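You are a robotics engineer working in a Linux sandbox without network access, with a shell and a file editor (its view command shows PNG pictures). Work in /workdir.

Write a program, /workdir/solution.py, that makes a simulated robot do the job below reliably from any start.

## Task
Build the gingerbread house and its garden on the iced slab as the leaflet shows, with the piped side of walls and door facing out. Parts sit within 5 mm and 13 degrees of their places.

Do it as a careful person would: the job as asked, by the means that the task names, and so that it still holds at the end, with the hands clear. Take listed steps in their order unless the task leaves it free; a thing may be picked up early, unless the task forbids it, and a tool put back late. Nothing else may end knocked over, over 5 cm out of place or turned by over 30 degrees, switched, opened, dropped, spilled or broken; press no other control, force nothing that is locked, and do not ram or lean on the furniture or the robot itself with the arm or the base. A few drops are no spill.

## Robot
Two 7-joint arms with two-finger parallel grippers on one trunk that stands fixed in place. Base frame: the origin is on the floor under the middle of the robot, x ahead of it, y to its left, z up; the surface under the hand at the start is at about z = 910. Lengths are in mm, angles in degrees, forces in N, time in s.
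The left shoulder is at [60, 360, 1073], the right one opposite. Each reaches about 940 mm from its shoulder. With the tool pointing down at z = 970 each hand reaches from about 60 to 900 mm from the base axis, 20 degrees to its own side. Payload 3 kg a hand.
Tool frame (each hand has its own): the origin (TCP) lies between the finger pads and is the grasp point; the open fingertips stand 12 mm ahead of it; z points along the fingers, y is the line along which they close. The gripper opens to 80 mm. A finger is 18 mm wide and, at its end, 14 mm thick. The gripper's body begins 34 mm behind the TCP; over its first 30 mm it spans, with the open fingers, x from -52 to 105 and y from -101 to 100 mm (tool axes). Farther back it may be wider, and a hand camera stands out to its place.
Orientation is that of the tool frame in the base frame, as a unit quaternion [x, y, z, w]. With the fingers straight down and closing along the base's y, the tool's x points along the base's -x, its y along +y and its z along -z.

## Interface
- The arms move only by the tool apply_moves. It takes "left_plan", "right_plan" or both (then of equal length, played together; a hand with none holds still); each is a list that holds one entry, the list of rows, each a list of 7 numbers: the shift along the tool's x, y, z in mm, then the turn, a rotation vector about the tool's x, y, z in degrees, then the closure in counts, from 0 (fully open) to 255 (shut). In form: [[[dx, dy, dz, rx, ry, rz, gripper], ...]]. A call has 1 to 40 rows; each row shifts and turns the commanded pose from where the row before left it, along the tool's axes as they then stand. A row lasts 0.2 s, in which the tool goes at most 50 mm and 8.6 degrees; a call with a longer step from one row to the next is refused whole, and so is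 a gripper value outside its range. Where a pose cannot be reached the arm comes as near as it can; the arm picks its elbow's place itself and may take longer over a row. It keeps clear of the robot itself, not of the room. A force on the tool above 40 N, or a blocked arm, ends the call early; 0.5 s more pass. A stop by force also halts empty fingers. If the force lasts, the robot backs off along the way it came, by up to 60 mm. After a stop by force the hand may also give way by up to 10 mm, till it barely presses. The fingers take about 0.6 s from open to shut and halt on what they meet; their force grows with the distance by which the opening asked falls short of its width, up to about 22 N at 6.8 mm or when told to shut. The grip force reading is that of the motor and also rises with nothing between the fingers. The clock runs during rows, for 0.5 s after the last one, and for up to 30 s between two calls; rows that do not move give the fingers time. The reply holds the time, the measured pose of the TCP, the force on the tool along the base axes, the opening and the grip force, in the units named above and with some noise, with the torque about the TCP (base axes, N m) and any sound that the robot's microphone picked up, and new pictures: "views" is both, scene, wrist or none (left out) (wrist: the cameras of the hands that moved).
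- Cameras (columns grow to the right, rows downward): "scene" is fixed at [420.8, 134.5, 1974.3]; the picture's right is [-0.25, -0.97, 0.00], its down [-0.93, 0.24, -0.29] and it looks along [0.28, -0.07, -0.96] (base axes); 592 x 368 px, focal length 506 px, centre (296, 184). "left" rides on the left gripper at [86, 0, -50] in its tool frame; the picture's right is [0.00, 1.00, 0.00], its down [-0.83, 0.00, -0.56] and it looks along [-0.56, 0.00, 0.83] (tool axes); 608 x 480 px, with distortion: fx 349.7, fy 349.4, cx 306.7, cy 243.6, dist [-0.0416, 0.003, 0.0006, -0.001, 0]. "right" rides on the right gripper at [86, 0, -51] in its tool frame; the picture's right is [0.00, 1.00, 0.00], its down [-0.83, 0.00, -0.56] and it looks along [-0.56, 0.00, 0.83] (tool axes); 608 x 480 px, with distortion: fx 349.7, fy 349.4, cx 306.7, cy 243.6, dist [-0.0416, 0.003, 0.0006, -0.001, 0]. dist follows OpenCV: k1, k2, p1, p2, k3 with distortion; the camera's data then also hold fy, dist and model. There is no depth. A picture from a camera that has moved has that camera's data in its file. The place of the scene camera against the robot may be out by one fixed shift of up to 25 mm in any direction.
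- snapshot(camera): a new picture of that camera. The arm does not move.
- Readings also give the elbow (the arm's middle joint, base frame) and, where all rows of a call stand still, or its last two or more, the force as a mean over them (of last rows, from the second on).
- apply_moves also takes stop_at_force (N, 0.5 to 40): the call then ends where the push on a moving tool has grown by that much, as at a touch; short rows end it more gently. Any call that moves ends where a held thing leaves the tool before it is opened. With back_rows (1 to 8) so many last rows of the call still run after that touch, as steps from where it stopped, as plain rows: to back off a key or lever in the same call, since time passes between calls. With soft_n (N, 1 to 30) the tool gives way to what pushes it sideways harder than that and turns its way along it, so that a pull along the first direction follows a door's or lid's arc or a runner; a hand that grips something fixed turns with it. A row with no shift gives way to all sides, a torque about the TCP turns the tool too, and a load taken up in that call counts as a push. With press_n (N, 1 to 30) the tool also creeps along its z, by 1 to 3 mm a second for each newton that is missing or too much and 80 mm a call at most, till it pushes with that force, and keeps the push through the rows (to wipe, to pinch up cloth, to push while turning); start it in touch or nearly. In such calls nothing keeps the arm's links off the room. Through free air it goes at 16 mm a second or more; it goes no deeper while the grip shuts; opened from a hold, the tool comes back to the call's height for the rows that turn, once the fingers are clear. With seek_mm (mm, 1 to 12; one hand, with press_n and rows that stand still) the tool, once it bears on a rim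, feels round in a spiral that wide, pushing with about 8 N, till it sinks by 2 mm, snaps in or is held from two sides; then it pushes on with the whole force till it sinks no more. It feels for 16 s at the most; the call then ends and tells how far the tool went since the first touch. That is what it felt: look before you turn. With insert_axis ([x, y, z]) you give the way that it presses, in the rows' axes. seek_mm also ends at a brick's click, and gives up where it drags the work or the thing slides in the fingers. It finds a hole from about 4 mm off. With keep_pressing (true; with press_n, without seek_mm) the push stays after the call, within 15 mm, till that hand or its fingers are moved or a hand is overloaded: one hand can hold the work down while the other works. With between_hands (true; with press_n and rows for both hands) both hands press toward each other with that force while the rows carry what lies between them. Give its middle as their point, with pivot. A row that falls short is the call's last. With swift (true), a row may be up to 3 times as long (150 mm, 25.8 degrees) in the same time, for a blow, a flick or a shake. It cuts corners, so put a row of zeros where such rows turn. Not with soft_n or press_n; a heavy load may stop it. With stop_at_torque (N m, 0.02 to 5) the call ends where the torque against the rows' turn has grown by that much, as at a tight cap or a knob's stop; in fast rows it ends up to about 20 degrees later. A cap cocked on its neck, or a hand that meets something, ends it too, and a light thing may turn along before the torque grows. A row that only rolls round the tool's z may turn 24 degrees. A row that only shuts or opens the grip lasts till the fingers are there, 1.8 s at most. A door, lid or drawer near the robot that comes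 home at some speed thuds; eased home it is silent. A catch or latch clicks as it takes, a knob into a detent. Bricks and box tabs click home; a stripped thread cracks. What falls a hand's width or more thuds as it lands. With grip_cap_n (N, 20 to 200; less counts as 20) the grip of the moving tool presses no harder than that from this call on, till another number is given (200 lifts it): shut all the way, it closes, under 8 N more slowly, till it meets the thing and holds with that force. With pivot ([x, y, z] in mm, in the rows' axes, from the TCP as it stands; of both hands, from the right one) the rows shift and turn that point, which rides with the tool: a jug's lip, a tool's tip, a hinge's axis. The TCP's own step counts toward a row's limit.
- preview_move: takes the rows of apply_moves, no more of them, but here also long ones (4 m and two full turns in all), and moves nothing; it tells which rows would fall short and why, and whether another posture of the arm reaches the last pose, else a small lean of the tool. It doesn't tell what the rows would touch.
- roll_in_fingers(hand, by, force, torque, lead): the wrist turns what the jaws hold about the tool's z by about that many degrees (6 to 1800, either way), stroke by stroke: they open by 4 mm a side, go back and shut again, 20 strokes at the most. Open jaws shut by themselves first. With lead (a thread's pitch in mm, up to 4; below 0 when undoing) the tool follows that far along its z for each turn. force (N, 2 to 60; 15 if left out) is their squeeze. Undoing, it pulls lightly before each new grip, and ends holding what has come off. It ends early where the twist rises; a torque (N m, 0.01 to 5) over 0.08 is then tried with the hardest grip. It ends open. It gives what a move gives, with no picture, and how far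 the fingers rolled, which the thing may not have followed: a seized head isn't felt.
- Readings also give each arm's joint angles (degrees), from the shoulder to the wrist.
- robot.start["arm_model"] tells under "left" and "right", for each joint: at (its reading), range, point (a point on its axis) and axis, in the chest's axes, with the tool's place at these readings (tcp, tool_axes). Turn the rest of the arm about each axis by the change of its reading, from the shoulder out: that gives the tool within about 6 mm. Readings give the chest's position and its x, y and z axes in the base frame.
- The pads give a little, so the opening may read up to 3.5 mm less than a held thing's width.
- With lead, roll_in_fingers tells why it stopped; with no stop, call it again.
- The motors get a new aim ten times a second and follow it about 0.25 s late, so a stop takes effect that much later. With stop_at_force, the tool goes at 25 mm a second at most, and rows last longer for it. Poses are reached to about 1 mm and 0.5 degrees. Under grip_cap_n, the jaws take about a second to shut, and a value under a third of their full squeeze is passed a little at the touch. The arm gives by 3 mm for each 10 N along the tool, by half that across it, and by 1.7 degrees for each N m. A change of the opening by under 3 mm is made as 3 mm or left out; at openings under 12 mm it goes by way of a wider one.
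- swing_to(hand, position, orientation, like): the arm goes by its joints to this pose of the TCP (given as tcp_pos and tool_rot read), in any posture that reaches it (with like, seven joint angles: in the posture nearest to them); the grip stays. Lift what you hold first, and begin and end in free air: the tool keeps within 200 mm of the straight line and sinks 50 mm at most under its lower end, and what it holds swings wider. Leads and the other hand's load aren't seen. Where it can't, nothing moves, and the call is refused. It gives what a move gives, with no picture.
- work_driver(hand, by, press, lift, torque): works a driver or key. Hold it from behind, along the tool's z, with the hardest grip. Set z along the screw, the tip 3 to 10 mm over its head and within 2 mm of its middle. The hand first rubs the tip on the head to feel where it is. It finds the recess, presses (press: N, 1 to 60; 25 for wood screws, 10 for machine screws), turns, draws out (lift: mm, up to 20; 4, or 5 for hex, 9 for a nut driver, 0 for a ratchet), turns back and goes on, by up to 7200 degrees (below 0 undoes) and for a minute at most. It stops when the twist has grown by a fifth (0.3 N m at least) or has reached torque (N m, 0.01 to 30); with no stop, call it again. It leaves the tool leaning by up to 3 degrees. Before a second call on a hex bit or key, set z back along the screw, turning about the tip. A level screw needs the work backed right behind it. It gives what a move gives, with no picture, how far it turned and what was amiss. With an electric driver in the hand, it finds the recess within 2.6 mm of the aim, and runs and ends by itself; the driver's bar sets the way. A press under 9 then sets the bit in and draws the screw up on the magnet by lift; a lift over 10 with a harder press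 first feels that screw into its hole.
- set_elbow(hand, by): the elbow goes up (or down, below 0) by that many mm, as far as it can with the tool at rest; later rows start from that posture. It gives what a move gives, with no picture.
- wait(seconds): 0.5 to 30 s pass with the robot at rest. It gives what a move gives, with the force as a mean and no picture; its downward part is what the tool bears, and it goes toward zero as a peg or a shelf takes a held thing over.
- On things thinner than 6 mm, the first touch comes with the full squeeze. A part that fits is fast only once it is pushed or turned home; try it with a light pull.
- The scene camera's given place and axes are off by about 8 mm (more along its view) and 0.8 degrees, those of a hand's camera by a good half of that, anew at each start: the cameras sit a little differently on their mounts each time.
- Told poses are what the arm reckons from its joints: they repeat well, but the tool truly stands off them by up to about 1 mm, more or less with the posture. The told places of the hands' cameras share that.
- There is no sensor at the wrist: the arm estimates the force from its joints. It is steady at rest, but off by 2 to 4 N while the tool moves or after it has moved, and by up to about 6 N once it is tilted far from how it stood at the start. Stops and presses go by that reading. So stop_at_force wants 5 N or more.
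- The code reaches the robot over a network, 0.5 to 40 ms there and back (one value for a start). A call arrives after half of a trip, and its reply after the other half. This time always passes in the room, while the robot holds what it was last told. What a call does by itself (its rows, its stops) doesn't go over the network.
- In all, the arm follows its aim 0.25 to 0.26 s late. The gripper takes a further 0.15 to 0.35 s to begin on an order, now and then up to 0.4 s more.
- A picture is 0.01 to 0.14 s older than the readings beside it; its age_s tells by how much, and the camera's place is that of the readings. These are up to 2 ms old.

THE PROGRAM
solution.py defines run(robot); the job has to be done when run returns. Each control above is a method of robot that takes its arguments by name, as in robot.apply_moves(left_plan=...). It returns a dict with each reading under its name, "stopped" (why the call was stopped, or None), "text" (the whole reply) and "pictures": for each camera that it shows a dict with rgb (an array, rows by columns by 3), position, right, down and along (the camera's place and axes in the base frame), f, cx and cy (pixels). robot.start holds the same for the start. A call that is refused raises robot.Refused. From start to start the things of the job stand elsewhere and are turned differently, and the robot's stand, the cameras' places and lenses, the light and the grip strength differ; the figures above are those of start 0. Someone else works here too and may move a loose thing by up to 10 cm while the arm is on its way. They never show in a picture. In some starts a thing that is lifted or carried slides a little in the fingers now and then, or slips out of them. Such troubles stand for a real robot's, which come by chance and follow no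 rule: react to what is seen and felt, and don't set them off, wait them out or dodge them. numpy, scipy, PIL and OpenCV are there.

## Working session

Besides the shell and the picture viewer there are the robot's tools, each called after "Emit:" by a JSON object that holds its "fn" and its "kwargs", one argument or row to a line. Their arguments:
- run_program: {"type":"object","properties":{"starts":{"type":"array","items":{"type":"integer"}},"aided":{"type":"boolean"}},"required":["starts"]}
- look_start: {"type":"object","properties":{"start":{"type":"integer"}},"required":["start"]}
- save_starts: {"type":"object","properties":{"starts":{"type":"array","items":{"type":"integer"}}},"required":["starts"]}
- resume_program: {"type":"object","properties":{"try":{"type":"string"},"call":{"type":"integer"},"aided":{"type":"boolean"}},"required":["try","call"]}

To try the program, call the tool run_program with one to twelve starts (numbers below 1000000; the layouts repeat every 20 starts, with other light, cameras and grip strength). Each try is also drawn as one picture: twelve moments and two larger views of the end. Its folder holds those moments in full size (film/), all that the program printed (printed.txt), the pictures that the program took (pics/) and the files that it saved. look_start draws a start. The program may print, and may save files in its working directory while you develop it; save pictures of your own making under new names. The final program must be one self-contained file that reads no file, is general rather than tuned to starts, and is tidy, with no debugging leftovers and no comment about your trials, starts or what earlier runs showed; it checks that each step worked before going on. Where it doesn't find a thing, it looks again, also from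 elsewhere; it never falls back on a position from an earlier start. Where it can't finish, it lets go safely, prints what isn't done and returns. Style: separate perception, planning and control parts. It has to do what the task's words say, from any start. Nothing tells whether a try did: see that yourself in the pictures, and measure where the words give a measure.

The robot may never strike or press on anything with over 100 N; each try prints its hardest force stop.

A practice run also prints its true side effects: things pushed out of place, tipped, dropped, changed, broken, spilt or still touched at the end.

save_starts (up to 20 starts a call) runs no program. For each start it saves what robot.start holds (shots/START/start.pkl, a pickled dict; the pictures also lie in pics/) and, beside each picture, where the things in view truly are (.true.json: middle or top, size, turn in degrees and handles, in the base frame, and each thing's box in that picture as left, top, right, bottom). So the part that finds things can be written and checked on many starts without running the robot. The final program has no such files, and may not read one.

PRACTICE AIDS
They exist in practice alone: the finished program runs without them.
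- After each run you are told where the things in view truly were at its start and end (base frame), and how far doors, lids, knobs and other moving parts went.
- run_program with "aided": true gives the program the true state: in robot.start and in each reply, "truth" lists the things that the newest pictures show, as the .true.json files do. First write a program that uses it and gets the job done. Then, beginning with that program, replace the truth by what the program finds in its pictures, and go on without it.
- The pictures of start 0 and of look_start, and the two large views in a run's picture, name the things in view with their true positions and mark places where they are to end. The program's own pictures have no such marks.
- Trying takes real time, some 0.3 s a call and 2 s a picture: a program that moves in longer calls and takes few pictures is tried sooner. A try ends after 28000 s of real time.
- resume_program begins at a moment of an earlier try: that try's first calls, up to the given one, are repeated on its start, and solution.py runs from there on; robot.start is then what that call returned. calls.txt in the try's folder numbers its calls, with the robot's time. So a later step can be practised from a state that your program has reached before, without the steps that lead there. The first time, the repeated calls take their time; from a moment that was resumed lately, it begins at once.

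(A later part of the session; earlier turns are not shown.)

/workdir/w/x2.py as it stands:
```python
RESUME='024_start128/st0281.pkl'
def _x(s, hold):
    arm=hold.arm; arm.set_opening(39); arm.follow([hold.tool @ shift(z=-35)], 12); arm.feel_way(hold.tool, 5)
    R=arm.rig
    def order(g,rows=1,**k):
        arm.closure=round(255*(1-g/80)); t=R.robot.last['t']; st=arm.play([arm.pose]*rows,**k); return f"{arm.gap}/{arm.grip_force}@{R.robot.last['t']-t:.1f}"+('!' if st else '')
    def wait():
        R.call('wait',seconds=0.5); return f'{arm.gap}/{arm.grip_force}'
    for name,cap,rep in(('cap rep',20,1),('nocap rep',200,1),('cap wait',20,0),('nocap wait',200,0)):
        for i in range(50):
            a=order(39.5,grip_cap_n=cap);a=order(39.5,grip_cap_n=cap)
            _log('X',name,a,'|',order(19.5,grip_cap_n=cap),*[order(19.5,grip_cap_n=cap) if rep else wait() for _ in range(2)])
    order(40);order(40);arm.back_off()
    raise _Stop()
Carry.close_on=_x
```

```bash
cd /workdir; sed -n 330,380p src/g_job.py; cat src/f_finding.py
```

```text
            if upright and not in_slabs_way(self.world, apply(part.pose, part.shape.corners)):
                return
            self.rearrange(part, self.finder.locate(part), beside_slab=True)
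            self.finder.locate(part)
        raise Setback("it does not come to rest as wanted")

    def add(self, part):
        """Sets in the next part. After a mishap with it, those that stood already are checked first."""
        earlier = self.world.parts[:self.world.parts.index(part)]
        if self.mishap and earlier:
            self.finder.locate(part)
            self.review(earlier)
        self.mishap = True
        self.install(part)
        self.mishap = False

    def install(self, part):
        """Brings a part to its seat from wherever it is, in several goes if it lies awkwardly."""
        slab = self.world.slab
        for _ in range(3):
            shots = self.finder.locate(part)
            if seated(part, slab):
                part.put_on(slab)
                return
            plan = self.plan(part, seat_of(self.world, part))
            if plan:
                insertion = Insertion(self.finder, part, plan)
                with self.holding(insertion, shots):
                    insertion.set_in()
                return
            self.rearrange(part, shots)
        raise Setback("no hand can take it to its place")

    def review(self, parts):
        """Looks at the work from all round, and sets in again those of some parts that are out of place."""
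        slab = self.world.slab
        shots = [self.rig.look_at(arm, slab.middle + 20 * UP, 280, *side)
                 for arm in self.rig.arms for side in ((-50, 50), (0, 45), (50, 50))]
        self.finder.follow_slab(shots)
        for part in [part for part in parts if not (part.known and self.finder.in_place(part, shots))]:
            self.install(part)


def run(robot):
    Builder(robot).build()
# --------------------------------------------------------------------------------------------
# Perception with the arms: finding things and measuring where they are
# --------------------------------------------------------------------------------------------

LIKELY, SURE = 0.6, 0.75


def yaws(limit, step, around=0.0):
    return [turn(z=around + angle) for angle in np.arange(-limit, limit + 0.1, step)]


def resting_height(shape, orientation):
    """How high the middle of a shape lies above the surface that it rests on."""
    return -apply(orientation, shape.corners - shape.middle)[:, 2].min()


def different_looking(turns, kind, tolerance):
    """Those of the orientations in which a sort of part does not look as in an earlier one."""
    kept = np.zeros((0, 4, 4))
    for orientation in turns:
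        if (np.abs(orientation @ kind.symmetries - kept[:, None])[..., :3].max((2, 3)) > tolerance).all():
            kept = np.concatenate([kept, [orientation]])
    return kept


@functools.cache
def lying_turns(kind):
    """For each way that a part can lie, its orientations at all headings."""
    step = 7.5 if kind.shape.radius > 50 else 15 if kind.shape.radius > 20 else 30
    return [(rest, different_looking(spins(round(360 / step)) @ rest, kind, 0.05)) for rest in kind.rests]


def confusions(kind):
    """The moves after which a sort of part looks much the same: turned over, or one band farther along."""
    if kind in (STICKS, WAFERS):
        return [shift(z=-11), shift(z=11)]
    flips = different_looking([turn(), turn(x=180), turn(y=180), turn(z=180)], kind, 0.05)[1:]
    return [about(kind.shape.middle, flip) for flip in flips]


@functools.cache
def pinched(kind, grip):
    """The shape of a sort of part in a grip, which presses it together by about three per cent."""
    line, middle = grip.pose[:3, 1], grip.pose[:3, 3]
    return Shape([(colour, corners - 0.028 * np.outer((corners - middle) @ line, line))
                  for colour, corners in kind.shape.pieces], kind.shape.bevel)


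def distinct(candidates):
    """Of scored poses, best first, those that do not lie where a better one does."""
    kept = []
    for score, pose in candidates:
        if all(np.linalg.norm((pose - other)[:2, 3]) > 70 for _, other in kept):
            kept.append((score, pose))
    return kept


def misfit(part, pose):
    """How far a part is from a pose, in mm and degrees, allowing for its symmetries."""
    errors = inverse(pose) @ part.pose @ part.kind.symmetries
    angles = np.degrees(Rotation.from_matrix(errors[:, :3, :3]).magnitude())
    error, middle = errors[angles.argmin()], part.shape.middle
    angle = angle_between(error[:3, 2], UP) if part.kind.round else angles.min()
    return np.linalg.norm(apply(error, middle) - middle), angle


def seated(part, slab):
    distance, angle = misfit(part, slab.pose @ part.seat)
    return distance < 3.5 and angle < 9


class Finder:
    """Keeps the world's poses up to date from the hand cameras."""

    TILES = box((480, 700, 920), range(-550, 551, 220), (0,))

    def __init__(self, rig):
        self.rig, self.world = rig, rig.world

    def survey(self):
        """Calibrates both cameras on the slab and finds the trays and all loose parts."""
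        rig, world = self.rig, self.world
        first = [rig.shot(arm, rig.robot.start["pictures"][arm.side]) for arm in rig.arms]
        self.find_slab(first)
        world.backdrop.pose = world.slab.pose
        shots = self.calibrate(rig.left, first[0]) + self.calibrate(rig.right, first[1])
        fit([Unknown(world.slab, [3, 3, 0, 0, 0, 1], world.slab.pose)], shots, [world.slab], (2.5, 2), calibrate=True)
        rack_shots = self.find_tray(world.rack, rig.left, apply(world.slab.pose, (-60, 330, 0)))
        self.tell_gables_apart(rack_shots)
        shots += first + rack_shots + self.find_tray(world.board, rig.right, apply(world.slab.pose, (-60, -300, 0)))
        for part in world.parts:
            found = [] if part.known else self.candidates(part, shots, self.TILES, 115)
            if found and found[0][0] > 0.7:
                part.pose = found[0][1]
        rig.lowest = TABLE + 50

    def find_slab(self, shots):
        """Finds the slab's pattern of slots in the given pictures, or else in new ones."""
        slab, height = self.world.slab, TABLE + SLAB_HEIGHT / 2
        guess = slab.middle if slab.known else np.array([700.0, 0.0, height])
        others = [thing for thing in self.world.scene(slab) if thing.carrier is not slab]
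        lookouts = itertools.product(((0, 0, 0), (0, 200, 0), (0, -200, 0), (-150, 0, 0)), self.rig.idle_arms())
        for step, arm in [(None, None), *lookouts]:
            if arm:
                shots = [self.rig.look_at(arm, guess + step, 380, 0, 65)]
            centre = np.r_[guess[:2], height]
            slab.pose = sweep(SLAB, "dark", Clues(shots, others), centre, yaws(40, 2), 240, cell=2.5)[0][1]
            if fit([Unknown(slab, [20, 20, 0, 0, 0, 5], slab.pose)], shots, self.world.scene(), (10, 6, 4, 3)) > 0.4:
                return
        raise Setback("the slab is not to be seen")

    def follow_slab(self, shots):
        """Updates the slab's pose from pictures that show it. Returns how far it has moved."""
        slab = self.world.slab
        before = slab.pose
        if fit([Unknown(slab, [3, 3, 0, 0, 0, 1.5], before)], shots, self.world.scene(), (6, 3, 2)) < 0.6:
            self.find_slab(shots)
        return stride(before, slab.pose)

    def calibrate(self, arm, first):
        """Learns how a camera sits on its hand from views all round the slab, and its white from the icing."""
        slab = self.world.slab
        for _ in range(3):
            middle = apply(slab.pose, (-42, 0, 0))
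            shots = [self.rig.look_at(arm, middle, 290, *side) for side in ((-90, 62), (0, 38), (0, 80), (90, 62))]
            unknown = Unknown(slab, [10, 10, 0, 0, 0, 3], slab.pose)
            fit([unknown], [first, *shots], [slab], (12, 8, 4, 2.5, 2), calibrate=True)
            if all(match.matched >= 0.6 * match.expected for match in unknown.matches):
                break
            first, arm.camera.mount.value = shots[-1], np.zeros(6)
            self.find_slab([first])
        else:
            raise Setback(f"the {arm.side} camera's pictures of the slab do not agree")
        icing = apply(slab.pose, box(range(-160, 80, 10), range(-125, 130, 10), (0,)))
        white = np.median(np.vstack([sample(shot.rgb, pixels[None, shot.shows(pixels)])[0]
                                     for shot in shots for pixels in [shot.project(icing)]]), 0)
        arm.camera.gains = np.float32(white.mean() / white)
        return shots

    def find_tray(self, tray, arm, guess):
        """Finds the rack or the board with the parts that it holds. Returns the pictures."""
        world = self.world
        parts = world.load(tray) if tray.known else [p for p in world.parts if p.tray is tray and p.home is not None]
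        places = [part.local if tray.known else part.home for part in parts]
        pieces = [(colour, apply(place, corners)) for part, place in zip(parts, places) for colour, corners in part.shape.pieces]
        laden = Thing(tray.name, Shape(tray.shape.pieces + pieces), ("wood", "brown", "green"))
        others = [thing for thing in world.scene(tray) if thing.carrier is not tray]
        centre, shots = np.r_[guess[:2], TABLE + resting_height(tray.shape, turn())], []
        for azimuth in (0, -50, 50, 0):
            shots.append(self.rig.look_at(arm, centre, 330, azimuth, 70))
            laden.pose = sweep(tray.shape, "wood", Clues(shots[-1:], others), centre, yaws(36, 3), 180, cell=3, rim=15)[0][1]
            centre = apply(laden.pose, tray.shape.middle)
            shots.append(self.rig.look_at(arm, centre, 300, azimuth + 40 * np.sign(arm.shoulder[1]), 55))
            if fit([Unknown(laden, [10, 10, 0, 0, 0, 4])], shots[-2:], others, (14, 8, 4, 3)) > 0.4:
                tray.pose = laden.pose
                for part, place in zip(parts, places):
                    part.carrier, part.local = tray, place
                return shots
        raise Setback(f"the {tray.name} is not to be seen")

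    def refind(self, tray, arm):
        """Updates the pose of the slab, the rack or the board."""
        if tray is self.world.slab:
            self.follow_slab([self.rig.look_at(arm, tray.middle, 300, 0, 65)])
        else:
            self.find_tray(tray, arm, tray.middle)

    def tell_gables_apart(self, shots):
        plain, starred = self.world.parts[:2]
        piping = [np.mean([sample(shot.cue("piping"), shot.project(apply(gable.pose, STAR))[None]) for shot in shots[-2:]])
                  for gable in (plain, starred)]
        if piping[0] > piping[1] + 0.15:
            plain.local, starred.local = starred.local, plain.local

    def candidates(self, part, shots, centres, radius):
        """Scored poses of a part, lying in any way near the centres, best first."""
        clues, found = Clues(shots, self.world.scene(part)), []
        for centre, (rest, turns) in itertools.product(centres, lying_turns(part.kind)):
            middle = np.r_[centre[:2], TABLE + resting_height(part.shape, rest) + 10]
            found += sweep(part.shape, part.colours[0], clues, middle, turns, radius, (-10, -4, 2, 8))[:3]
        return sorted(found, key=lambda result: -result[0])

    def tumbled(self, part, shots, centre):
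        """The likeliest poses of a part near a centre, where it may lean on something in any way."""
        clues, colour, found = Clues(shots, self.world.scene(part)), part.colours[0], []
        turns = different_looking(ANY_TURNS, part.kind, 0.15)
        for _, pose in sweep(part.shape, colour, clues, centre, turns, 45, range(-20, 41, 10), cell=2.5)[:15]:
            nearby = [turn(*step) @ pose for step in box(*[(-8, 0, 8)] * 3)]
            found.append(sweep(part.shape, colour, clues, apply(pose, part.shape.middle), nearby, 9, range(-8, 9, 4))[0])
        return [pose for _, pose in sorted(found, key=lambda result: -result[0])[:8]]

    def tried(self, part, shots, guess):
        part.pose = guess
        unknown = Unknown(part, [6, 6, 4, 4, 4, 8])
        fit([unknown], shots, self.world.scene(), (10, 6, 3, 2))
        return unknown

    def recognise(self, part, shots, guesses):
        """Fits guessed poses, and those that look much like the best. Returns the support of the one it takes."""
        best = max((self.tried(part, shots, guess) for guess in guesses), key=lambda unknown: unknown.merit)
        for _ in range(3):
            rival = max((self.tried(part, shots, best.pose @ move) for move in confusions(part.kind)),
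                        key=lambda unknown: unknown.merit)
            if rival.merit < best.merit + 5:
                break
            best = rival
        part.pose = best.pose
        return best.support

    def inspect(self, part):
        """Looks closely at the place where a part is thought to be. Returns the pictures, if it is there."""
        thought, point, arm = part.pose, part.middle, self.rig.nearer_arm(part.middle)
        shots = [self.rig.look_at(arm, point, 190, *side) for side in ((-40, 55), (40, 55))]
        support = self.recognise(part, shots, [thought]) if part.carrier else 0
        if support > SURE or (support > LIKELY and stride(thought, part.pose) < 12):
            return shots
        shots.append(self.rig.look_at(arm, point, 190, 0, 85))
        lying = self.candidates(part, shots, [point], 50)
        guesses = [thought @ turn(y=lean) for lean in (0, -11, 11)] + [pose for _, pose in lying[:7]]
        support = self.recognise(part, shots, guesses)
        if support <= SURE and lying[0][0] > 0.5:
            guesses = self.tumbled(part, shots, apply(lying[0][1], part.shape.middle))
            support = self.recognise(part, shots, [part.pose, *guesses])
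        if support > LIKELY:
            if np.linalg.norm(part.middle - point) > 15:
                part.put_on(None)
            return shots
        part.pose = thought
        return None

    def locate(self, part):
        """Finds out exactly where a part is, searching if need be. Returns the pictures that show it."""
        carrier = part.carrier
        shots = part.known and self.inspect(part)
        if not shots and carrier:
            self.refind(carrier, self.rig.nearer_arm(carrier.middle))
            shots = self.inspect(part)
        return shots or self.search(part)

    def search(self, part):
        """Looks over the table for a part, beginning where it was last."""
        start = (part if part.known else part.tray).middle
        spots = [np.r_[start[:2], TABLE + 15], *sorted(box((560, 800), (-420, -140, 140, 420), (TABLE + 15,)),
                                                     key=lambda spot: np.linalg.norm(spot - start))]
        for spot in spots:
            part.forget()
            arm = self.rig.nearer_arm(spot)
            shots = [self.rig.look_at(arm, spot, 320, *side) for side in ((-45, 60), (0, 80), (45, 60))]
            for score, pose in distinct(self.candidates(part, shots, spot + box((-90, 90), (-90, 90), (0,)), 95))[:2]:
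                part.pose = pose
                found = score > 0.5 and self.inspect(part)
                if found:
                    return found
        part.forget()
        raise Setback("it is nowhere to be seen")

    def confirm(self, part, shots, shot):
        """Refines a part's pose with one more picture, which must still show it there."""
        unknown = Unknown(part, [3, 3, 3, 3, 3, 5])
        fit([unknown], [*shots, shot], self.world.scene(), (5, 3, 2))
        latest = [match for match in unknown.matches if match.shot is shot]
        if sum(match.matched for match in latest) < 0.4 * sum(match.expected for match in latest):
            raise Setback("it is no longer where it was")

    def measure(self, part, grip, holder, watcher, doubt):
        """Measures a held part against the slab, with the holder's camera and the other one.

        The pads leave it free only to slide and turn between them, by about doubt mm and degrees;
        a larger slide is believed only if it explains much more. Returns whether the part was seen.
        """
        shots, slab, scene = [self.rig.shot(watcher), self.rig.shot(holder)], self.world.slab, self.world.scene()
        before = twist(untwist(part.local @ grip.pose) * [1, 0, 1, 0, 1, 0]) @ inverse(grip.pose)
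        slides = [twist([x, 0, z, 0, angle, 0]) @ before for x, z, angle in box((0, -8, 8), (0, 8), (0, -15, 15))]
        slab_before, part.shape, best = slab.pose, pinched(part.kind, grip), None
        for guess in [before, *slides, inverse(grip.pose)]:
            part.local, slab.pose = guess, slab_before
            if best:
                doubt = 3.0
                fit([Unknown(part, [8, 0, 8, 0, 15, 0], holder.pose)], shots[:1], scene, (12, 8, 4))
            held = Unknown(part, [doubt, 0.5, doubt, 0.6, 1.5 * doubt, 0.6], holder.pose)
            ground = Unknown(slab, [1, 1, 0, 0, 0, 0.3], slab.pose)
            support = fit([held, ground], shots, scene, (8, 4, 2.5, 2))
            possible = apply(inverse(slab.pose) @ part.pose, part.shape.corners)[:, 2].min() > -SLOT_DEPTH - 3
            if not best or (possible and support > LIKELY and held.matched > 1.15 * best[0].matched + 8):
                best = held, ground
            if best[0].support > SURE or best[0].expected - best[0].matched < 15:
                break
        (held, ground), part.shape = best, part.kind.shape
        if ground.refuted:
            part.local, slab.pose = before, slab_before
            raise Setback("the slab is no longer where it was")
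        part.pose, slab.pose = held.pose, ground.pose
        return not held.refuted

    def in_place(self, part, shots):
        """Whether pictures agree with a part sitting in its place on the slab."""
        slab = self.world.slab
        unknown = Unknown(part, [2, 2, 2, 4, 4, 4])
        part.put_on(None)
        fit([unknown, Unknown(slab, [1, 1, 0, 0, 0, 0.3], slab.pose)], shots, self.world.scene(), (6, 4, 2.5, 2))
        part.put_on(slab)
        return not unknown.refuted and seated(part, slab)
```

```bash
cd /workdir; cat w/dbg.py; cat w/sum.sh w/lg.sh w/f.sh; cat w/drop1.py; cat w/sub.py; ls runs | tail -20; cat w/t47.py
```

```text
# ---- debugging aids
import pickle as _pk, time as _time, traceback as _tb
np.set_printoptions(precision=2, suppress=True, linewidth=200)
_N = dict(call=0, shot=0, truth={}, part=None)
_F = open('log.txt', 'w')
def _log(*a): _F.write(' '.join([f"[{_N['call']} {_time.process_time():.0f}s]", *map(str, a)]) + '\n'); _F.flush()
_print = print
_P = []
class _Stop(Exception): pass
LIMIT, RESUME, DROPS, UNTIL, SKIP, TRIES = 9, None, {}, None, (), 4
def print(*a):
    _log('PRINT', *a); _P.append(a[0])
    if len(_P) > LIMIT: raise _Stop()
class _Spy:
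    def __init__(s, r): s.r = r; s.start = r.start; s.Refused = r.Refused; s.last = r.start
    def __getattr__(s, n):
        def f(**k):
            _N['call'] += 1
            rep = getattr(s.r, n)(**k)
            if rep.get('truth'): _N['truth'] = rep['truth']
            if n != 'snapshot':
                s.last = rep
                t = [l[:260] for l in rep.get('text', '').split('\n') if l and not l.startswith(('left_', 'right_', 'chest', 't:', 'left joints allow', 'right joints allow', 'stops so far', 'truth'))]
                if t: _log('   TEXT', t)
            return rep
        return f
_rig_init = Rig.__init__
def _ri(s, robot, world): _rig_init(s, _Spy(robot), world); _N['rig'] = s
Rig.__init__ = _ri
_shot = Rig.shot
def _sh(s, arm, picture=None):
    picture = picture or s.robot.snapshot(camera=arm.side)["pictures"][arm.side]
    shot = _shot(s, arm, picture); _N['shot'] += 1; shot.n = _N['shot']
    w = s.world
    _pk.dump(dict(jpg=cv2.imencode('.jpg', np.asarray(picture['rgb']), [cv2.IMWRITE_JPEG_QUALITY, 97, cv2.IMWRITE_JPEG_SAMPLING_FACTOR, cv2.IMWRITE_JPEG_SAMPLING_FACTOR_444])[1],
        picture={k: v for k, v in picture.items() if k != 'rgb'}, side=arm.side, call=_N['call'], truth=_N['truth'],
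        hands=[(a.gap, a.pose) for a in s.arms], mounts=[(a.camera.mount.value, a.camera.gains) for a in s.arms],
        world={t.name: (t.pose, t.carrier.name if t.carrier else None) for t in w.scene() + [w.backdrop] if t.known}), open(f's{shot.n:03d}.pkl', 'wb'))
    return shot
Rig.shot = _sh
_fit = fit
def fit(unknowns, shots, scene, *a, **k):
    r = _fit(unknowns, shots, scene, *a, **k)
    if not _N.get('quiet'): _log('  fit', [getattr(s, 'n', 0) for s in shots], *[f'{u.thing.name} ' + '+'.join(f'{sum(m.matched for m in u.matches if m.shot is s)}/{sum(m.expected for m in u.matches if m.shot is s)}' for s in shots) + f' d{u.offset.value}' for u in unknowns])
    else: _N['quiet'].append(f'{unknowns[0].matched}/{unknowns[0].expected}')
    return r
def _true(part):
    T = _N['truth']; T = T.get('things', []) if isinstance(T, dict) else T
    T = [t for t in T if 'centre' in t and part.name.split()[-1] in t['name']]
    if not T or not part.known: return ''
    t = min(T, key=lambda t: np.linalg.norm(t['centre'] - part.middle))
    return f"belief-truth {part.middle - t['centre']} size {t.get('size')}"
def _wrap(cls, name, after=None, before=None):
    f = getattr(cls, name)
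    def g(s, *a, **k):
        if before: before(s, *a, **k)
        r = f(s, *a, **k)
        if after: after(s, r, *a, **k)
        return r
    setattr(cls, name, g)
def _q(s, r, part, shots, guesses):
    q = _N.pop('quiet'); _log('  recognise', [x.n for x in shots], part.name, f'{r:.2f}', *q[1:], part.middle, 'x', part.pose[:3, 0], 'z', part.pose[:3, 2], _true(part))
_wrap(Finder, 'recognise', _q, lambda s, *a: _N.__setitem__('quiet', ['']))
_wrap(Carry, 'measure', lambda s, r, *a: _log('  measured', untwist(inverse(s.world.slab.pose @ s.goal) @ s.part.pose) if hasattr(s, 'goal') else '', 'in hand', untwist(s.part.local @ s.grip.pose), _true(s.part)))
_wrap(Finder, 'in_place', lambda s, r, part, shots: _log('  IN PLACE', part.name, r, np.array(misfit(part, s.world.slab.pose @ part.seat)), apply(part.local, part.shape.middle) - apply(part.seat, part.shape.middle), _true(part)))
_wrap(Arm, 'feel_way', lambda s, r, *a, **k: _log('  feel', s.side, f'short {r:.1f}', s.force))
_wrap(Arm, 'play', lambda s, r, poses, **k: _M.write(f"{_N['call']} {s.side} {len(poses)} {untwist(inverse(poses[-1]) @ s.pose) if poses else None} {s.pose[:3, 3]} {s.force} {s.gap} {s.rig.robot.last[s.side + '_finger_force']} {s.joints.round().astype(int)} {str(r)[:30] if r else ''}\n"))
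_M = open('moves.txt', 'w', buffering=1)
_wrap(Arm, 'press', lambda s, r, *a, **k: _log('  press', s.side, s.force, s.pose[:3, 3]))
_wrap(Arm, 'set_opening', lambda s, r, gap: gap != 80 and _log('  opening', s.side, gap, s.gap, s.rig.robot.last[s.side + '_finger_force']))
_wrap(Builder, 'plan', lambda s, t, part, target: _log('  plan', part.name, *([f'| {h.arm.side} g{h.grip.cost:.1f} c{h.cost:.1f} gap{h.gap} at{h.grip.pose[:3, 3]} z{h.tool[:3, 2]}' for h in t] if t else ['NONE'])))
_wrap(Arm, 'holds', lambda s, r, *a: (not r or s.grip_force < 5) and _log('  holds', s.side, r, a, s.gap, s.grip_force))
_wrap(Slider, 'relocate', lambda s, r, move: _log('  slid', s.tray.name, move, s.moved, heading(s.tray.pose[:3, 0])))
_persist = persist
def _things(w): return [w.slab, w.rack, w.board, w.backdrop, *w.parts]
def _save(what):
    b = _N['builder']; _N['step'] = _N.get('step', 0) + 1
    _pk.dump(dict(what=what, call=_N['call'], shot=_N['shot'], world={t.name: (t.local, t.carrier.name if t.carrier else None) for t in _things(b.world)},
        arms=[(a.camera.mount.value, a.camera.gains, a.closure) for a in b.rig.arms], moved=b.slab.moved, mishap=b.mishap,
        start={k: b.rig.robot.start[k] for k in ('arm_model', 'chest position')}), open(f"st{_N['call']:04d}.pkl", 'wb'))
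def persist(what, attempts, step, *a):
    if attempts < 6: return _persist(what, attempts, step, *a)
    if UNTIL and UNTIL in what: raise _Stop()
    if any(k in what for k in SKIP): return True
    def logged(*a): _log('=====', what); _save(what); step(*a)
    if not _persist(what, TRIES, logged, *a): print('FAILED', what); _N['builder'].mishap = False
    return True
_binit, _steps = Builder.__init__, Builder.steps
def _bi(s, robot):
    _N['builder'] = s
    if not RESUME: return _binit(s, robot)
    d = _N['resumed'] = _pk.load(open('/workdir/runs/' + RESUME, 'rb'))
    for k, v in d['start'].items(): robot.start.setdefault(k, v)
    _binit(s, robot); _N['call'], _N['shot'] = d['call'], d['shot']; names = {t.name: t for t in _things(s.world)}
    for n, (p, c) in d['world'].items(): names[n].local, names[n].carrier = p, names.get(c)
    for a, (m, g, c) in zip(s.rig.arms, d['arms']): a.camera.mount.value, a.camera.gains, a.closure = m, g, c
    s.slab.moved, s.mishap, s.rig.lowest = d['moved'], d['mishap'], TABLE + 50
def _st(s):
    steps = _steps(s)
    return steps[[x[0] for x in steps].index(_N['resumed']['what']):] if RESUME else steps
Builder.__init__, Builder.steps = _bi, _st
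_travel = Rig.travel
def _tr(s, arm, target):
    load = s.world.load(arm.hand)
    if load and load[0].name in DROPS:
        path = s.path_to(arm, target); far = np.linalg.norm((path - path[0])[:, :2, 3], axis=1)
        s.make_way(arm, path); arm.follow(path[:max(3, np.searchsorted(far, min(DROPS.pop(load[0].name), far[-1])))], 24)
        _log('  DROP at', load[0].middle); arm.set_opening(80)
        raise Setback('forced drop')
    _travel(s, arm, target)
Rig.travel = _tr
_run = run
def run(robot):
    try: _run(robot)
    except _Stop: pass
    except Exception: _log(_tb.format_exc()); _print(_tb.format_exc()[-600:])
    _print(len(_P), 'prints;', *[p for p in _P if p.startswith('FAILED')], _P[-1:])
    _log('END', _N['rig'].robot.last.get('t'))
#!/bin/bash
# sum.sh run : steps with trouble
grep -E "PRINT|IN PLACE.*False|END|DROP|slid|heard|Trace|Error" /workdir/runs/$1/log.txt | sed 's/ size .*//; s/  */ /g' | cut -c1-${W:-200}
#!/bin/bash
# lg.sh run from to [grep -v pattern]
sed -n "/=====.*$2/,/=====.*$3/p" /workdir/runs/$1/log.txt | sed 's/ size .*//; s/  */ /g; s/-0\. /0 /g; s/ 0\. / 0 /g' | grep -Ev "${4:-XXXX}" | cut -c1-${W:-180}
#!/bin/bash
# f.sh run lines [grep -v]
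sed -n "$2p" /workdir/runs/$1/log.txt | sed 's/ size .*//; s/  */ /g; s/-0\. /0 /g; s/ 0\. / 0 /g; s/\[ /[/g; s/ \]/]/g; s/belief-truth/bt/' | grep -Ev "${3:-XXX}" | cut -c1-${W:-190}
RESUME='017_start107/st0181.pkl'
LIMIT=14
DROPS={'left side wall':250,'chimney':120,'door':200}
UNTIL='right roof'
def sub(f,a,b):
    f='/workdir/src/'+f;s=open(f).read(); assert s.count(a)==1,(f,a,s.count(a)); open(f,'w').write(s.replace(a,b))
def between(f,a,b,new):
    f='/workdir/src/'+f;s=open(f).read(); assert s.count(a)==1,(f,a,s.count(a)); i=s.index(a);j=s.index(b,i+1) if b else len(s); open(f,'w').write(s[:i]+new+s[j:])
015_start60
015_start85
015_start87
016_start101
016_start106
017_start107
017_start111
018_start107
019_start102
019_start113
020_start102
021_start102
022_start102
023_start122
023_start131
023_start139
024_start121
024_start123
024_start126
024_start128
import re,glob,sys
for f in sorted(glob.glob('/workdir/runs/0[12][0-9]_*/moves.txt')):
    run=f.split('/')[-2]
    if run<'017': continue
    M={}
    for l in open(f):
        m=re.match(r'(\d+) (\w+) (\d+) \[.*?\] \[.*?\] \[.*?\] ([\d.]+) ([\d.]+) ',l)
        if m: M[int(m[1])]=(m[2],int(m[3]),float(m[4]),float(m[5]))
    L=open(f.replace('moves','log')).read().split('\n');o=[]
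    for i,l in enumerate(L):
        m=re.match(r'\[(\d+) .*opening (\w+) (18\.5|12\.3|8\.2|1[12]\.\d+) ',l)
        if m and 'feel' in L[i-1]+L[i-2]:
            c=int(re.match(r'\[(\d+)',[x for x in L[:i] if 'feel' in x][-1])[1])
            seq=[M[k] for k in range(c+1,c+5) if k in M]
            o.append(f'{m[2][0]}{m[3]}:'+' '.join(f'{g}/{F}' for s,n,g,F in seq[:3]))
    print(run,*o,sep=' | ')
```

```bash
cd /workdir; sed -i 's/st0281/st0314/' w/x2.py; ls runs/024_start128/st0314.pkl; w/build.sh dbg x2; cat src/b_kit.py
```

```text
runs/024_start128/st0314.pkl
2363 solution.py
# --------------------------------------------------------------------------------------------
# The kit. A flat part's frame lies in the middle of its foot, with the piped face towards -x.
# The slab's frame lies on the icing, in the middle of the house.
# --------------------------------------------------------------------------------------------

TABLE = 910.0
SLAB_HEIGHT = 18.0
SLOT_DEPTH = 8.0
FINGERTIP = 12.0
FACING, ACROSS, UPRIGHT = np.eye(3)


def slot(x, y, size_x, size_y):
    return "dark", box((x - size_x / 2, x + size_x / 2), (y - size_y / 2, y + size_y / 2), (-1, 0))


def spot(x, y, radius):
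    return "dark", lathe([(radius, -1), (radius, 0)], 16 if radius > 8 else 12) + [x, y, 0]


def square(half_width, heights):
    return box((-half_width, half_width), (-half_width, half_width), heights)


def window(y, z):
    return "piping", box((-4.1, -3), y, z)


def bead(colour, start, end, width=2.2):
    """A line piped on the face between two points in (y, z)."""
    aside = unit(np.subtract(end, start))[::-1] * [width / 2, -width / 2]
    return colour, plate([start - aside, start + aside, end + aside, end - aside], 1.0) - [3.6, 0, 0]


def on_both_faces(pieces):
    return pieces + [(colour, corners * [-1, 1, 1]) for colour, corners in pieces]


def arch(radius, steps):
    return [(radius * np.cos(a), 34 + radius * np.sin(a)) for a in np.linspace(0, np.pi, steps + 1)]


def tree(colour, top, joint):
    """A tree biscuit: two halves with a slit between them, joined between two heights."""
    tiers = [[(15.9, 0), (15.9, 10.8)], [(15.9, 10.8), (29.3, 12.2), (29.1, 13.7), (17.1, 34.3)],
             [(17.1, 34.3), (23.3, 35), (22.9, 36.5), (12.1, 55)], [(12.1, 55), (16.3, 55.7), (16.1, 57.2), top]]
    halves = [(colour, plate(tier + [(4.25, tier[0][1]), (4.25, tier[-1][1])])) for tier in tiers]
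    dashes = [bead("stripe", *ends) for ends in (((7, 20.3), (23, 17.3)), ((7, 41.3), (18.3, 38.7)), ((6.8, 61.3), (12, 58.7)))]
    return Shape(mirrored(halves + on_both_faces(dashes)) + [(colour, box((-3.5, 3.5), (-4.3, 4.3), joint))], 0.8)


def scallops(cusps, bulge):
    """A row of piped scallops along the top of a roof panel."""
    line = [(cusps + rise, x + along) for x in range(-52, 52, 13) for along, rise in ((0, 0), (4.2, bulge), (8.8, bulge))]
    beads = [bead("piping", *ends, 1.8) for ends in itertools.pairwise([*line, (cusps, 52)])]
    return [(colour, apply(shift(z=2.7) @ turn(y=90), corners)) for colour, corners in beads]


def banded(colour, radius, length, band_colour, bands, width):
    """A rod along z with coloured bands round it."""
    rings = [(band_colour, lathe([(radius + 0.1, z - width / 2), (radius + 0.1, z + width / 2)], 12)) for z in bands]
    return Shape([(colour, lathe([(radius, 0), (radius, length)], 12))] + rings)


SLAB = Shape(
    [("white", box((-164.5, 79.5), (-130, 130), (-SLAB_HEIGHT, -0.02))),
     *[("black", box(x, y, (-SLAB_HEIGHT, -2))) for x, y in (
         ((-166.5, -164), (-132, 132)), ((79, 81.5), (-132, 132)), ((-164, 79), (-132, -129)), ((-164, 79), (129, 132)))],
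     slot(42, 0, 8.5, 105.5), slot(-42, 0, 8.5, 105.5), slot(-53.5, 0, 8.5, 33.5), slot(10, -86, 23.5, 23.5),
     slot(-80, 94, 8.5, 33.5), slot(-80, 94, 33.5, 8.5)]
    + mirrored([slot(0, 46, 84, 8.5), slot(-149, 74, 8.5, 61.5), spot(-149, 26, 5.75)])
    + [spot(-97, y, 11.9) for y in (-40, -75, -110)]
    + [spot(-67 - 15 * k, 4 if k % 2 else -4, 5.95) for k in range(7)])
GABLE = Shape(mirrored([
    ("brown", plate([(0, 0), (52, 0), (52, 58.3), (7.2, 93), (0, 85.6)])),
    ("brown", plate([(52, 46.3), (63, 56.7), (59, 65.4), (57.6, 65.7), (52, 58.3)])),
    window((25.4, 43), (23.4, 45))]), 0.9)
STAR = box((-4,), range(-6, 7, 2), range(60, 73, 2))
SIDE_WALL = Shape([("brown", box((-3.5, 3.5), (-37.3, 37.3), (0, 56)))]
                  + mirrored([window((7.3, 27), (21.3, 43))]), 0.9)
DOOR = Shape([("cocoa", plate([(16, 0), (-16, 0)] + arch(16, 8)))]
             + [bead("piping", *ends) for ends in itertools.pairwise([(12.2, 9), *arch(12.2, 6), (-12.2, 9)])], 0.9)
FENCE = Shape([("brown", box((-3.5, 3.5), (-30, 30), (0, 30)))]
              + [("brown", plate([(y - 6, 30), (y + 6, 30), (y, 38)])) for y in range(-24, 25, 12)]
              + on_both_faces([bead("piping", (y, 10.5), (y, 32)) for y in range(-24, 25, 12)]
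                              + [bead("piping", (-27, 20), (27, 20))]), 0.5)
GREEN_TREE = tree("green", (8.3, 69), (0, 36.5))
WHITE_TREE = tree("white", (4.3, 78), (37.5, 78))
CHIMNEY = Shape([("brown", square(11, (0, 102))), ("white", square(11.2, (102, 111)))]
                + [("piping", square(11.5, (z - 0.6, z + 0.6))) for z in range(20, 93, 12)], 1.2)
ROOF = Shape([("brown", box((-55, 55), (-25, 25), (0, 6))), ("pink", lathe([(9, 5), (9, 22), (7, 24)]))]
             + mirrored(scallops(5.2, 3.8) + scallops(17.2, 3.8)), 0.8)
STICK = banded("white", 5, 62, "stripe", np.arange(6) * 10 + 6, 5)
WAFER = banded("wood", 6.5, 112, "chocolate", np.arange(9) * 12 + 8, 3.6)
GUMDROPS = {colour: Shape([(colour, lathe([(10, 0), (11, 1), (10.4, 15), (7.2, 22)]))])
            for colour in ("red", "green", "yellow")}

RACK = Shape([("wood", box((-256, 30), (-192, 73), (-12, 0))), ("wood", box((-252, 26), (-188, 69), (0, 8)))])
BOARD = Shape([("wood", box((-113, 177), (-44, 225), (-12, 0))), ("wood", box((-15, 15), (110, 203), (0, 14))),
               ("wood", box((48, 168), (-7, 7), (0, 4.5)))]
              + mirrored([("wood", box((x - 4, x + 4), (7, 12.5), (0, 14))) for x in (72, 144)]))
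BACKDROP = Shape([("white", np.vstack([box((110, 500), (-290, 290), (-SLAB_HEIGHT,)),
                                       box((270, 500), (-290, 290), (230,))]))])


@functools.lru_cache(maxsize=None)
def hand_shape(gap):
    """The gripper, its camera and the wrist in the tool frame, at a given opening."""
    y = gap / 2
    fingers = mirrored([
        ("hand", box((-9, 9), (y, y + 14), (-6, 12))),
        ("hand", np.vstack([box((-9, 9), (y, y + 14), (-6,)), box((-10.5, 10.5), (y + 8, y + 26), (-24, -36))]))])
    camera = [(x, y, z) for x, z in ((70, -70), (82, -87), (107, -70), (95, -52)) for y in (-19, 19)]
    return Shape(fingers + [("hand", corners) for corners in (
        np.vstack([box((-18, 18), (-98, 98), (-34,)), box((-23, 23), (-102, 102), (-45, -110))]),
        box((-52, -20), (-19, 19), (-46, -88)),
        np.array(camera, float),
        np.vstack([box((20,), (-7, 7), (-92, -104)), box((80,), (-7, 7), (-70, -82))]),
        lathe([(48, -100), (48, -260)], 8))])


@dataclass(frozen=True, eq=False)
class Grip:
    """A way to hold a part: the tool's pose in the part's frame."""
    pose: np.ndarray
    width: float
    cost: float


@dataclass(frozen=True, eq=False)
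class Kind:
    """What is known of a sort of part: its looks, its symmetries, how it is held and how it may lie.

    Its grips are made for setting it in. Its spans are the places where it can be pinched at all,
    each given as closing line, width and middle. The fingers shut fully on a hard biscuit, but
    squeeze what they would crush only by so many millimetres.
    """
    shape: Shape
    colours: tuple
    symmetries: np.ndarray
    grips: list
    spans: list
    rests: list
    squeeze: float = 0.0

    @property
    def round(self):
        return len(self.symmetries) > 12


def pinches(closing, width, points, tilts, backs=(0,), cost=0.0, towards=-UP):
    """Grips at points, coming from a direction tilted about the closing line, the TCP a little back."""
    grips = []
    for (rank, point), tilt, back, flip in itertools.product(enumerate(points), tilts, backs, (1, -1)):
        y, z = flip * np.asarray(closing, float), apply(turn(*np.multiply(closing, tilt)), towards)
        pose = shift(*(point - back * z))
        pose[:3, :3] = np.c_[np.cross(y, z), y, z]
        grips.append(Grip(pose, width, cost + 0.3 * rank + (tilt / 35) ** 2 + back / 5))
    return grips


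def spins(count):
    return np.array([turn(z=360 * k / count) for k in range(count)])


def rod_symmetries(length):
    return np.concatenate([spins(24), spins(24) @ about((0, 0, length / 2), turn(y=180))])


def by_faces(points):
    return pinches(FACING, 7, points, range(-45, 46, 15))


def by_edges(width, points):
    return pinches(ACROSS, width, points, (-15, 15, *range(-60, 61, 10)), cost=1.0)


def across(width, heights):
    return [(ACROSS, width, (0, 0, z)) for z in heights]


def upright(height, places):
    return [(UPRIGHT, height, (0, y, height / 2)) for y in places]


def faces(places, heights):
    return [(FACING, 7, point) for point in box((0,), places, heights)]


FLAT_RESTS = [turn(), turn(y=90), turn(y=-90)]
TREE_SPANS = across(58.5, [13]) + across(46.5, [36]) + across(32, [0.5]) + faces((-11, 11), (10, 28, 46)) + faces([0], [62])
GABLES = Kind(GABLE, ("brown", "piping"), spins(1), by_faces([(0, 0, 72), (0, 0, 78), (0, -20, 66), (0, 20, 66)]),
              upright(66, (-50, 50)) + faces((-42, -20, 0, 20, 42), (10, 32, 54)) + faces((-15, 15), [72]), FLAT_RESTS)
SIDE_WALLS = Kind(SIDE_WALL, ("brown", "piping"), spins(1), by_faces([(0, 0, 43), (0, 0, 48), (0, -14, 46), (0, 14, 46)]),
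                  across(74.6, (10, 28, 46)) + upright(56, (-30, -15, 0, 15, 30)) + faces((-27, 0, 27), (10, 28, 46)), FLAT_RESTS)
DOORS = Kind(DOOR, ("cocoa", "piping"), spins(1), by_edges(32, [(x, 0, z) for x in (-2, -4, -6, -7.5) for z in (27, 31)]),
             across(32, (4, 14, 24)) + upright(50, [0]) + faces((-7, 7), (8, 24, 38)), FLAT_RESTS)
FENCES = Kind(FENCE, ("brown", "piping"), spins(2), by_faces([(0, 0, 27)]) + by_edges(60, [(0, 0, 24), (0, 0, 28)]),
              across(60, (4, 22)) + upright(38, (-18, 6, 18)) + faces((-21, 0, 21), (9, 24)), FLAT_RESTS[:2])
GREEN_TREES = Kind(GREEN_TREE, ("green", "stripe"), spins(2), by_faces([(0, 0, 54), (0, 0, 60)]),
                   TREE_SPANS + upright(69, [0]), FLAT_RESTS[:2])
WHITE_TREES = Kind(WHITE_TREE, ("white", "stripe"), spins(2), by_faces([(0, 16, 54), (0, 16, 59), (0, 0, 68)]),
                   TREE_SPANS, FLAT_RESTS[:2])
CHIMNEYS = Kind(CHIMNEY, ("brown", "piping"), spins(4), pinches(ACROSS, 22, [(0, 0, 92), (0, 0, 100)], range(0, 61, 15)),
                across(22, (4, 15, 40, 65, 90, 106)), [turn(), turn(y=90)])
ROOFS = Kind(ROOF, ("brown", "piping", "pink"), spins(2),
             [grip for spin in spins(12)[:6] for grip in
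              pinches(spin[:3, 1], 18, [(0, 0, 17)], (0, -15, 15, -28, 28, -38, 38, -48, 48), backs=(4, 7, 9.5))],
             [(ACROSS, 50, (x, 0, 3)) for x in (-46, -25, 25, 46)]
             + [(UPRIGHT, 6, point) for point in box((-45, -25, 25, 45), (-14, 14), [3])], [turn(), turn(y=180)])
STICKS = Kind(STICK, ("stripe",), rod_symmetries(62), pinches(ACROSS, 10, [(0, 0, 49), (0, 0, 55)], range(0, 61, 15)),
              across(10, (3, 12, 31, 50, 59)), [turn(), turn(y=90)], 1.8)
WAFERS = Kind(WAFER, ("chocolate", "wood"), rod_symmetries(112),
              pinches(ACROSS, 13, [(0, 0, z) for z in (56, 44, 68, 32, 80)], range(0, 46, 15), backs=(7.5, 9), towards=FACING),
              across(13, (5, 20, 56, 92, 107)), [turn(y=90)], 0.7)
GUMDROP_KINDS = {colour: Kind(shape, (colour,), spins(24),
                              pinches(ACROSS, 21, [(0, 0, 10), (0, 0, 13)], range(0, 81, 10), backs=(7, 9))
                              + pinches(ACROSS, 21, [(0, 0, 10)], (0, 20, 40, 60), (7, 9), towards=UP),
                              across(21, [11]) + upright(22, [0]), [turn(), turn(y=90), turn(y=180)], 2.5)
                 for colour, shape in GUMDROPS.items()}


class Part(Thing):
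    """A part of the kit: where the kit holds it, where it belongs on the slab and how it gets there.

    On its way in it is lined up at each of the stages, given as offsets from its seat.
    """

    def __init__(self, name, kind, tray, home, seat, stages=((0, 0, SLOT_DEPTH + 3),)):
        super().__init__(name, kind.shape, kind.colours)
        self.kind, self.tray, self.home = kind, tray, home
        self.seat, self.stages = shift(z=-SLOT_DEPTH) @ seat, np.array(stages, float)


class World:
    """Everything on the table, with the parts in the order of the leaflet's steps."""

    def __init__(self):
        self.slab = Thing("slab", SLAB, ("dark",))
        self.backdrop = Thing("leaflet", BACKDROP)
        self.rack = rack = Thing("rack", RACK, ("wood",))
        self.board = board = Thing("board", BOARD, ("wood",))
        between_gables, over_tree = ((0, 0, 70), (0, 0, 11)), ((0, 0, 73), (0, 0, 11))
        self.parts = [
            Part("plain gable", GABLES, rack, shift(), shift(42) @ turn(z=180)),
            Part("star gable", GABLES, rack, shift(-45), shift(-42)),
            Part("left side wall", SIDE_WALLS, rack, shift(-90), shift(0, 46) @ turn(z=-90), between_gables),
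            Part("right side wall", SIDE_WALLS, rack, shift(-135), shift(0, -46) @ turn(z=90), between_gables),
            Part("chimney", CHIMNEYS, board, shift(), shift(10, -86)),
            Part("door", DOORS, rack, shift(-150, -135), shift(-53.5), ((-45, 0, 25), (0, 0, 11))),
            Part("right roof panel", ROOFS, board, shift(108, 90, 10), shift(0, -32.2, 73.6) @ turn(x=37.6), ((0, 0, 14),)),
            Part("left roof panel", ROOFS, board, shift(108, 175, 10), shift(0, 32.2, 73.6) @ turn(x=-37.6), ((0, 0, 14),)),
            Part("wafer roll", WAFERS, board, None, shift(-56, 0, 94.8) @ turn(y=90), ((0, 0, 14),)),
            Part("green tree", GREEN_TREES, rack, shift(0, -135), shift(-80, 94)),
            Part("white tree", WHITE_TREES, rack, shift(-75, -135), shift(-80, 94) @ turn(z=90), over_tree),
            *[Part(f"{colour} gumdrop", GUMDROP_KINDS[colour], board, None, shift(-97, y))
              for colour, y in (("red", -40), ("green", -75), ("yellow", -110))],
            Part("right fence", FENCES, rack, shift(-225), shift(-149, -74)),
            Part("left fence", FENCES, rack, shift(-180), shift(-149, 74)),
            Part("left stick", STICKS, board, shift(0, 180), shift(-149, 26)),
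            Part("right stick", STICKS, board, shift(0, 130), shift(-149, -26))]

    def scene(self, *left_out):
        things = [self.slab, self.rack, self.board, *self.parts]
        return [thing for thing in things if thing.known and thing not in left_out]

    def load(self, carrier):
        return [part for part in self.parts if part.carrier is carrier]
```

Emit:
{"fn": "resume_program", "kwargs": {
  "try": "024_start128",
  "call": 314,
  "aided": true
}}

```text
start 128: the program ran to its end; ended at 1534 s after 1015 calls; force stops 0; side effects: none; picture: runs/025_start128/film.png
truly, at the start (base frame, mm): iced cake slab middle [707.0, 52.0, 919.0], turned -90.0 degrees; plain gable wall middle [812.0, 430.0, 968.0], turned -84.0 degrees; star gable wall middle [767.0, 426.0, 968.0], turned -84.0 degrees; gingerbread side wall middle [722.0, 422.0, 950.0], turned -84.0 degrees; gingerbread roof panel middle [783.0, -163.0, 944.0], turned -90.0 degrees; gingerbread fence middle [632.0, 413.0, 941.0], turned -84.0 degrees; peppermint stick middle [675.0, -158.0, 953.0], turned -90.0 degrees; gingerbread side wall middle [677.0, 417.0, 950.0], turned -84.0 degrees; gingerbread roof panel middle [783.0, -248.0, 944.0], turned -90.0 degrees; gingerbread fence middle [588.0, 409.0, 941.0], turned -84.0 degrees; peppermint stick middle [675.0, -208.0, 953.0], turned -90.0 degrees; wafer roll middle [727.0, -85.0, 933.0], turned -56.0 degrees; chocolate door middle [675.0, 281.0, 947.0], turned -84.0 degrees; gingerbread chimney middle [676.0, -338.0, 977.0], turned -90.0 degrees; green tree biscuit middle [825.0, 296.0, 956.0], turned -84.0 degrees; white tree biscuit middle [750.0, 289.0, 961.0], turned -84.0 degrees
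truly, at the end (base frame, mm): iced cake slab middle [682.0, 53.0, 919.0], turned -88.0 degrees; plain gable wall middle [770.0, 55.0, 966.0], turned -88.0 degrees; star gable wall middle [685.0, 53.0, 966.0], turned -88.0 degrees; gingerbread side wall middle [725.0, 100.0, 948.0], turned -178.0 degrees; gingerbread roof panel middle [783.0, -163.0, 944.0], turned -90.0 degrees; gingerbread fence middle [632.0, 413.0, 941.0], turned -84.0 degrees; peppermint stick middle [675.0, -158.0, 953.0], turned -90.0 degrees; gingerbread side wall middle [728.0, 8.0, 948.0], turned 2.0 degrees; gingerbread roof panel middle [783.0, -248.0, 944.0], turned -90.0 degrees; gingerbread fence middle [588.0, 409.0, 941.0], turned -84.0 degrees; peppermint stick middle [675.0, -208.0, 953.0], turned -90.0 degrees; wafer roll middle [591.0, -183.0, 928.0], turned -75.0 degrees; chocolate door middle [675.0, 281.0, 947.0], turned -84.0 degrees; gingerbread chimney middle [676.0, -338.0, 977.0], turned -90.0 degrees; green tree biscuit middle [825.0, 296.0, 956.0], turned -84.0 degrees; white tree biscuit middle [750.0, 289.0, 961.0], turned -84.0 degrees
0 prints; []
```

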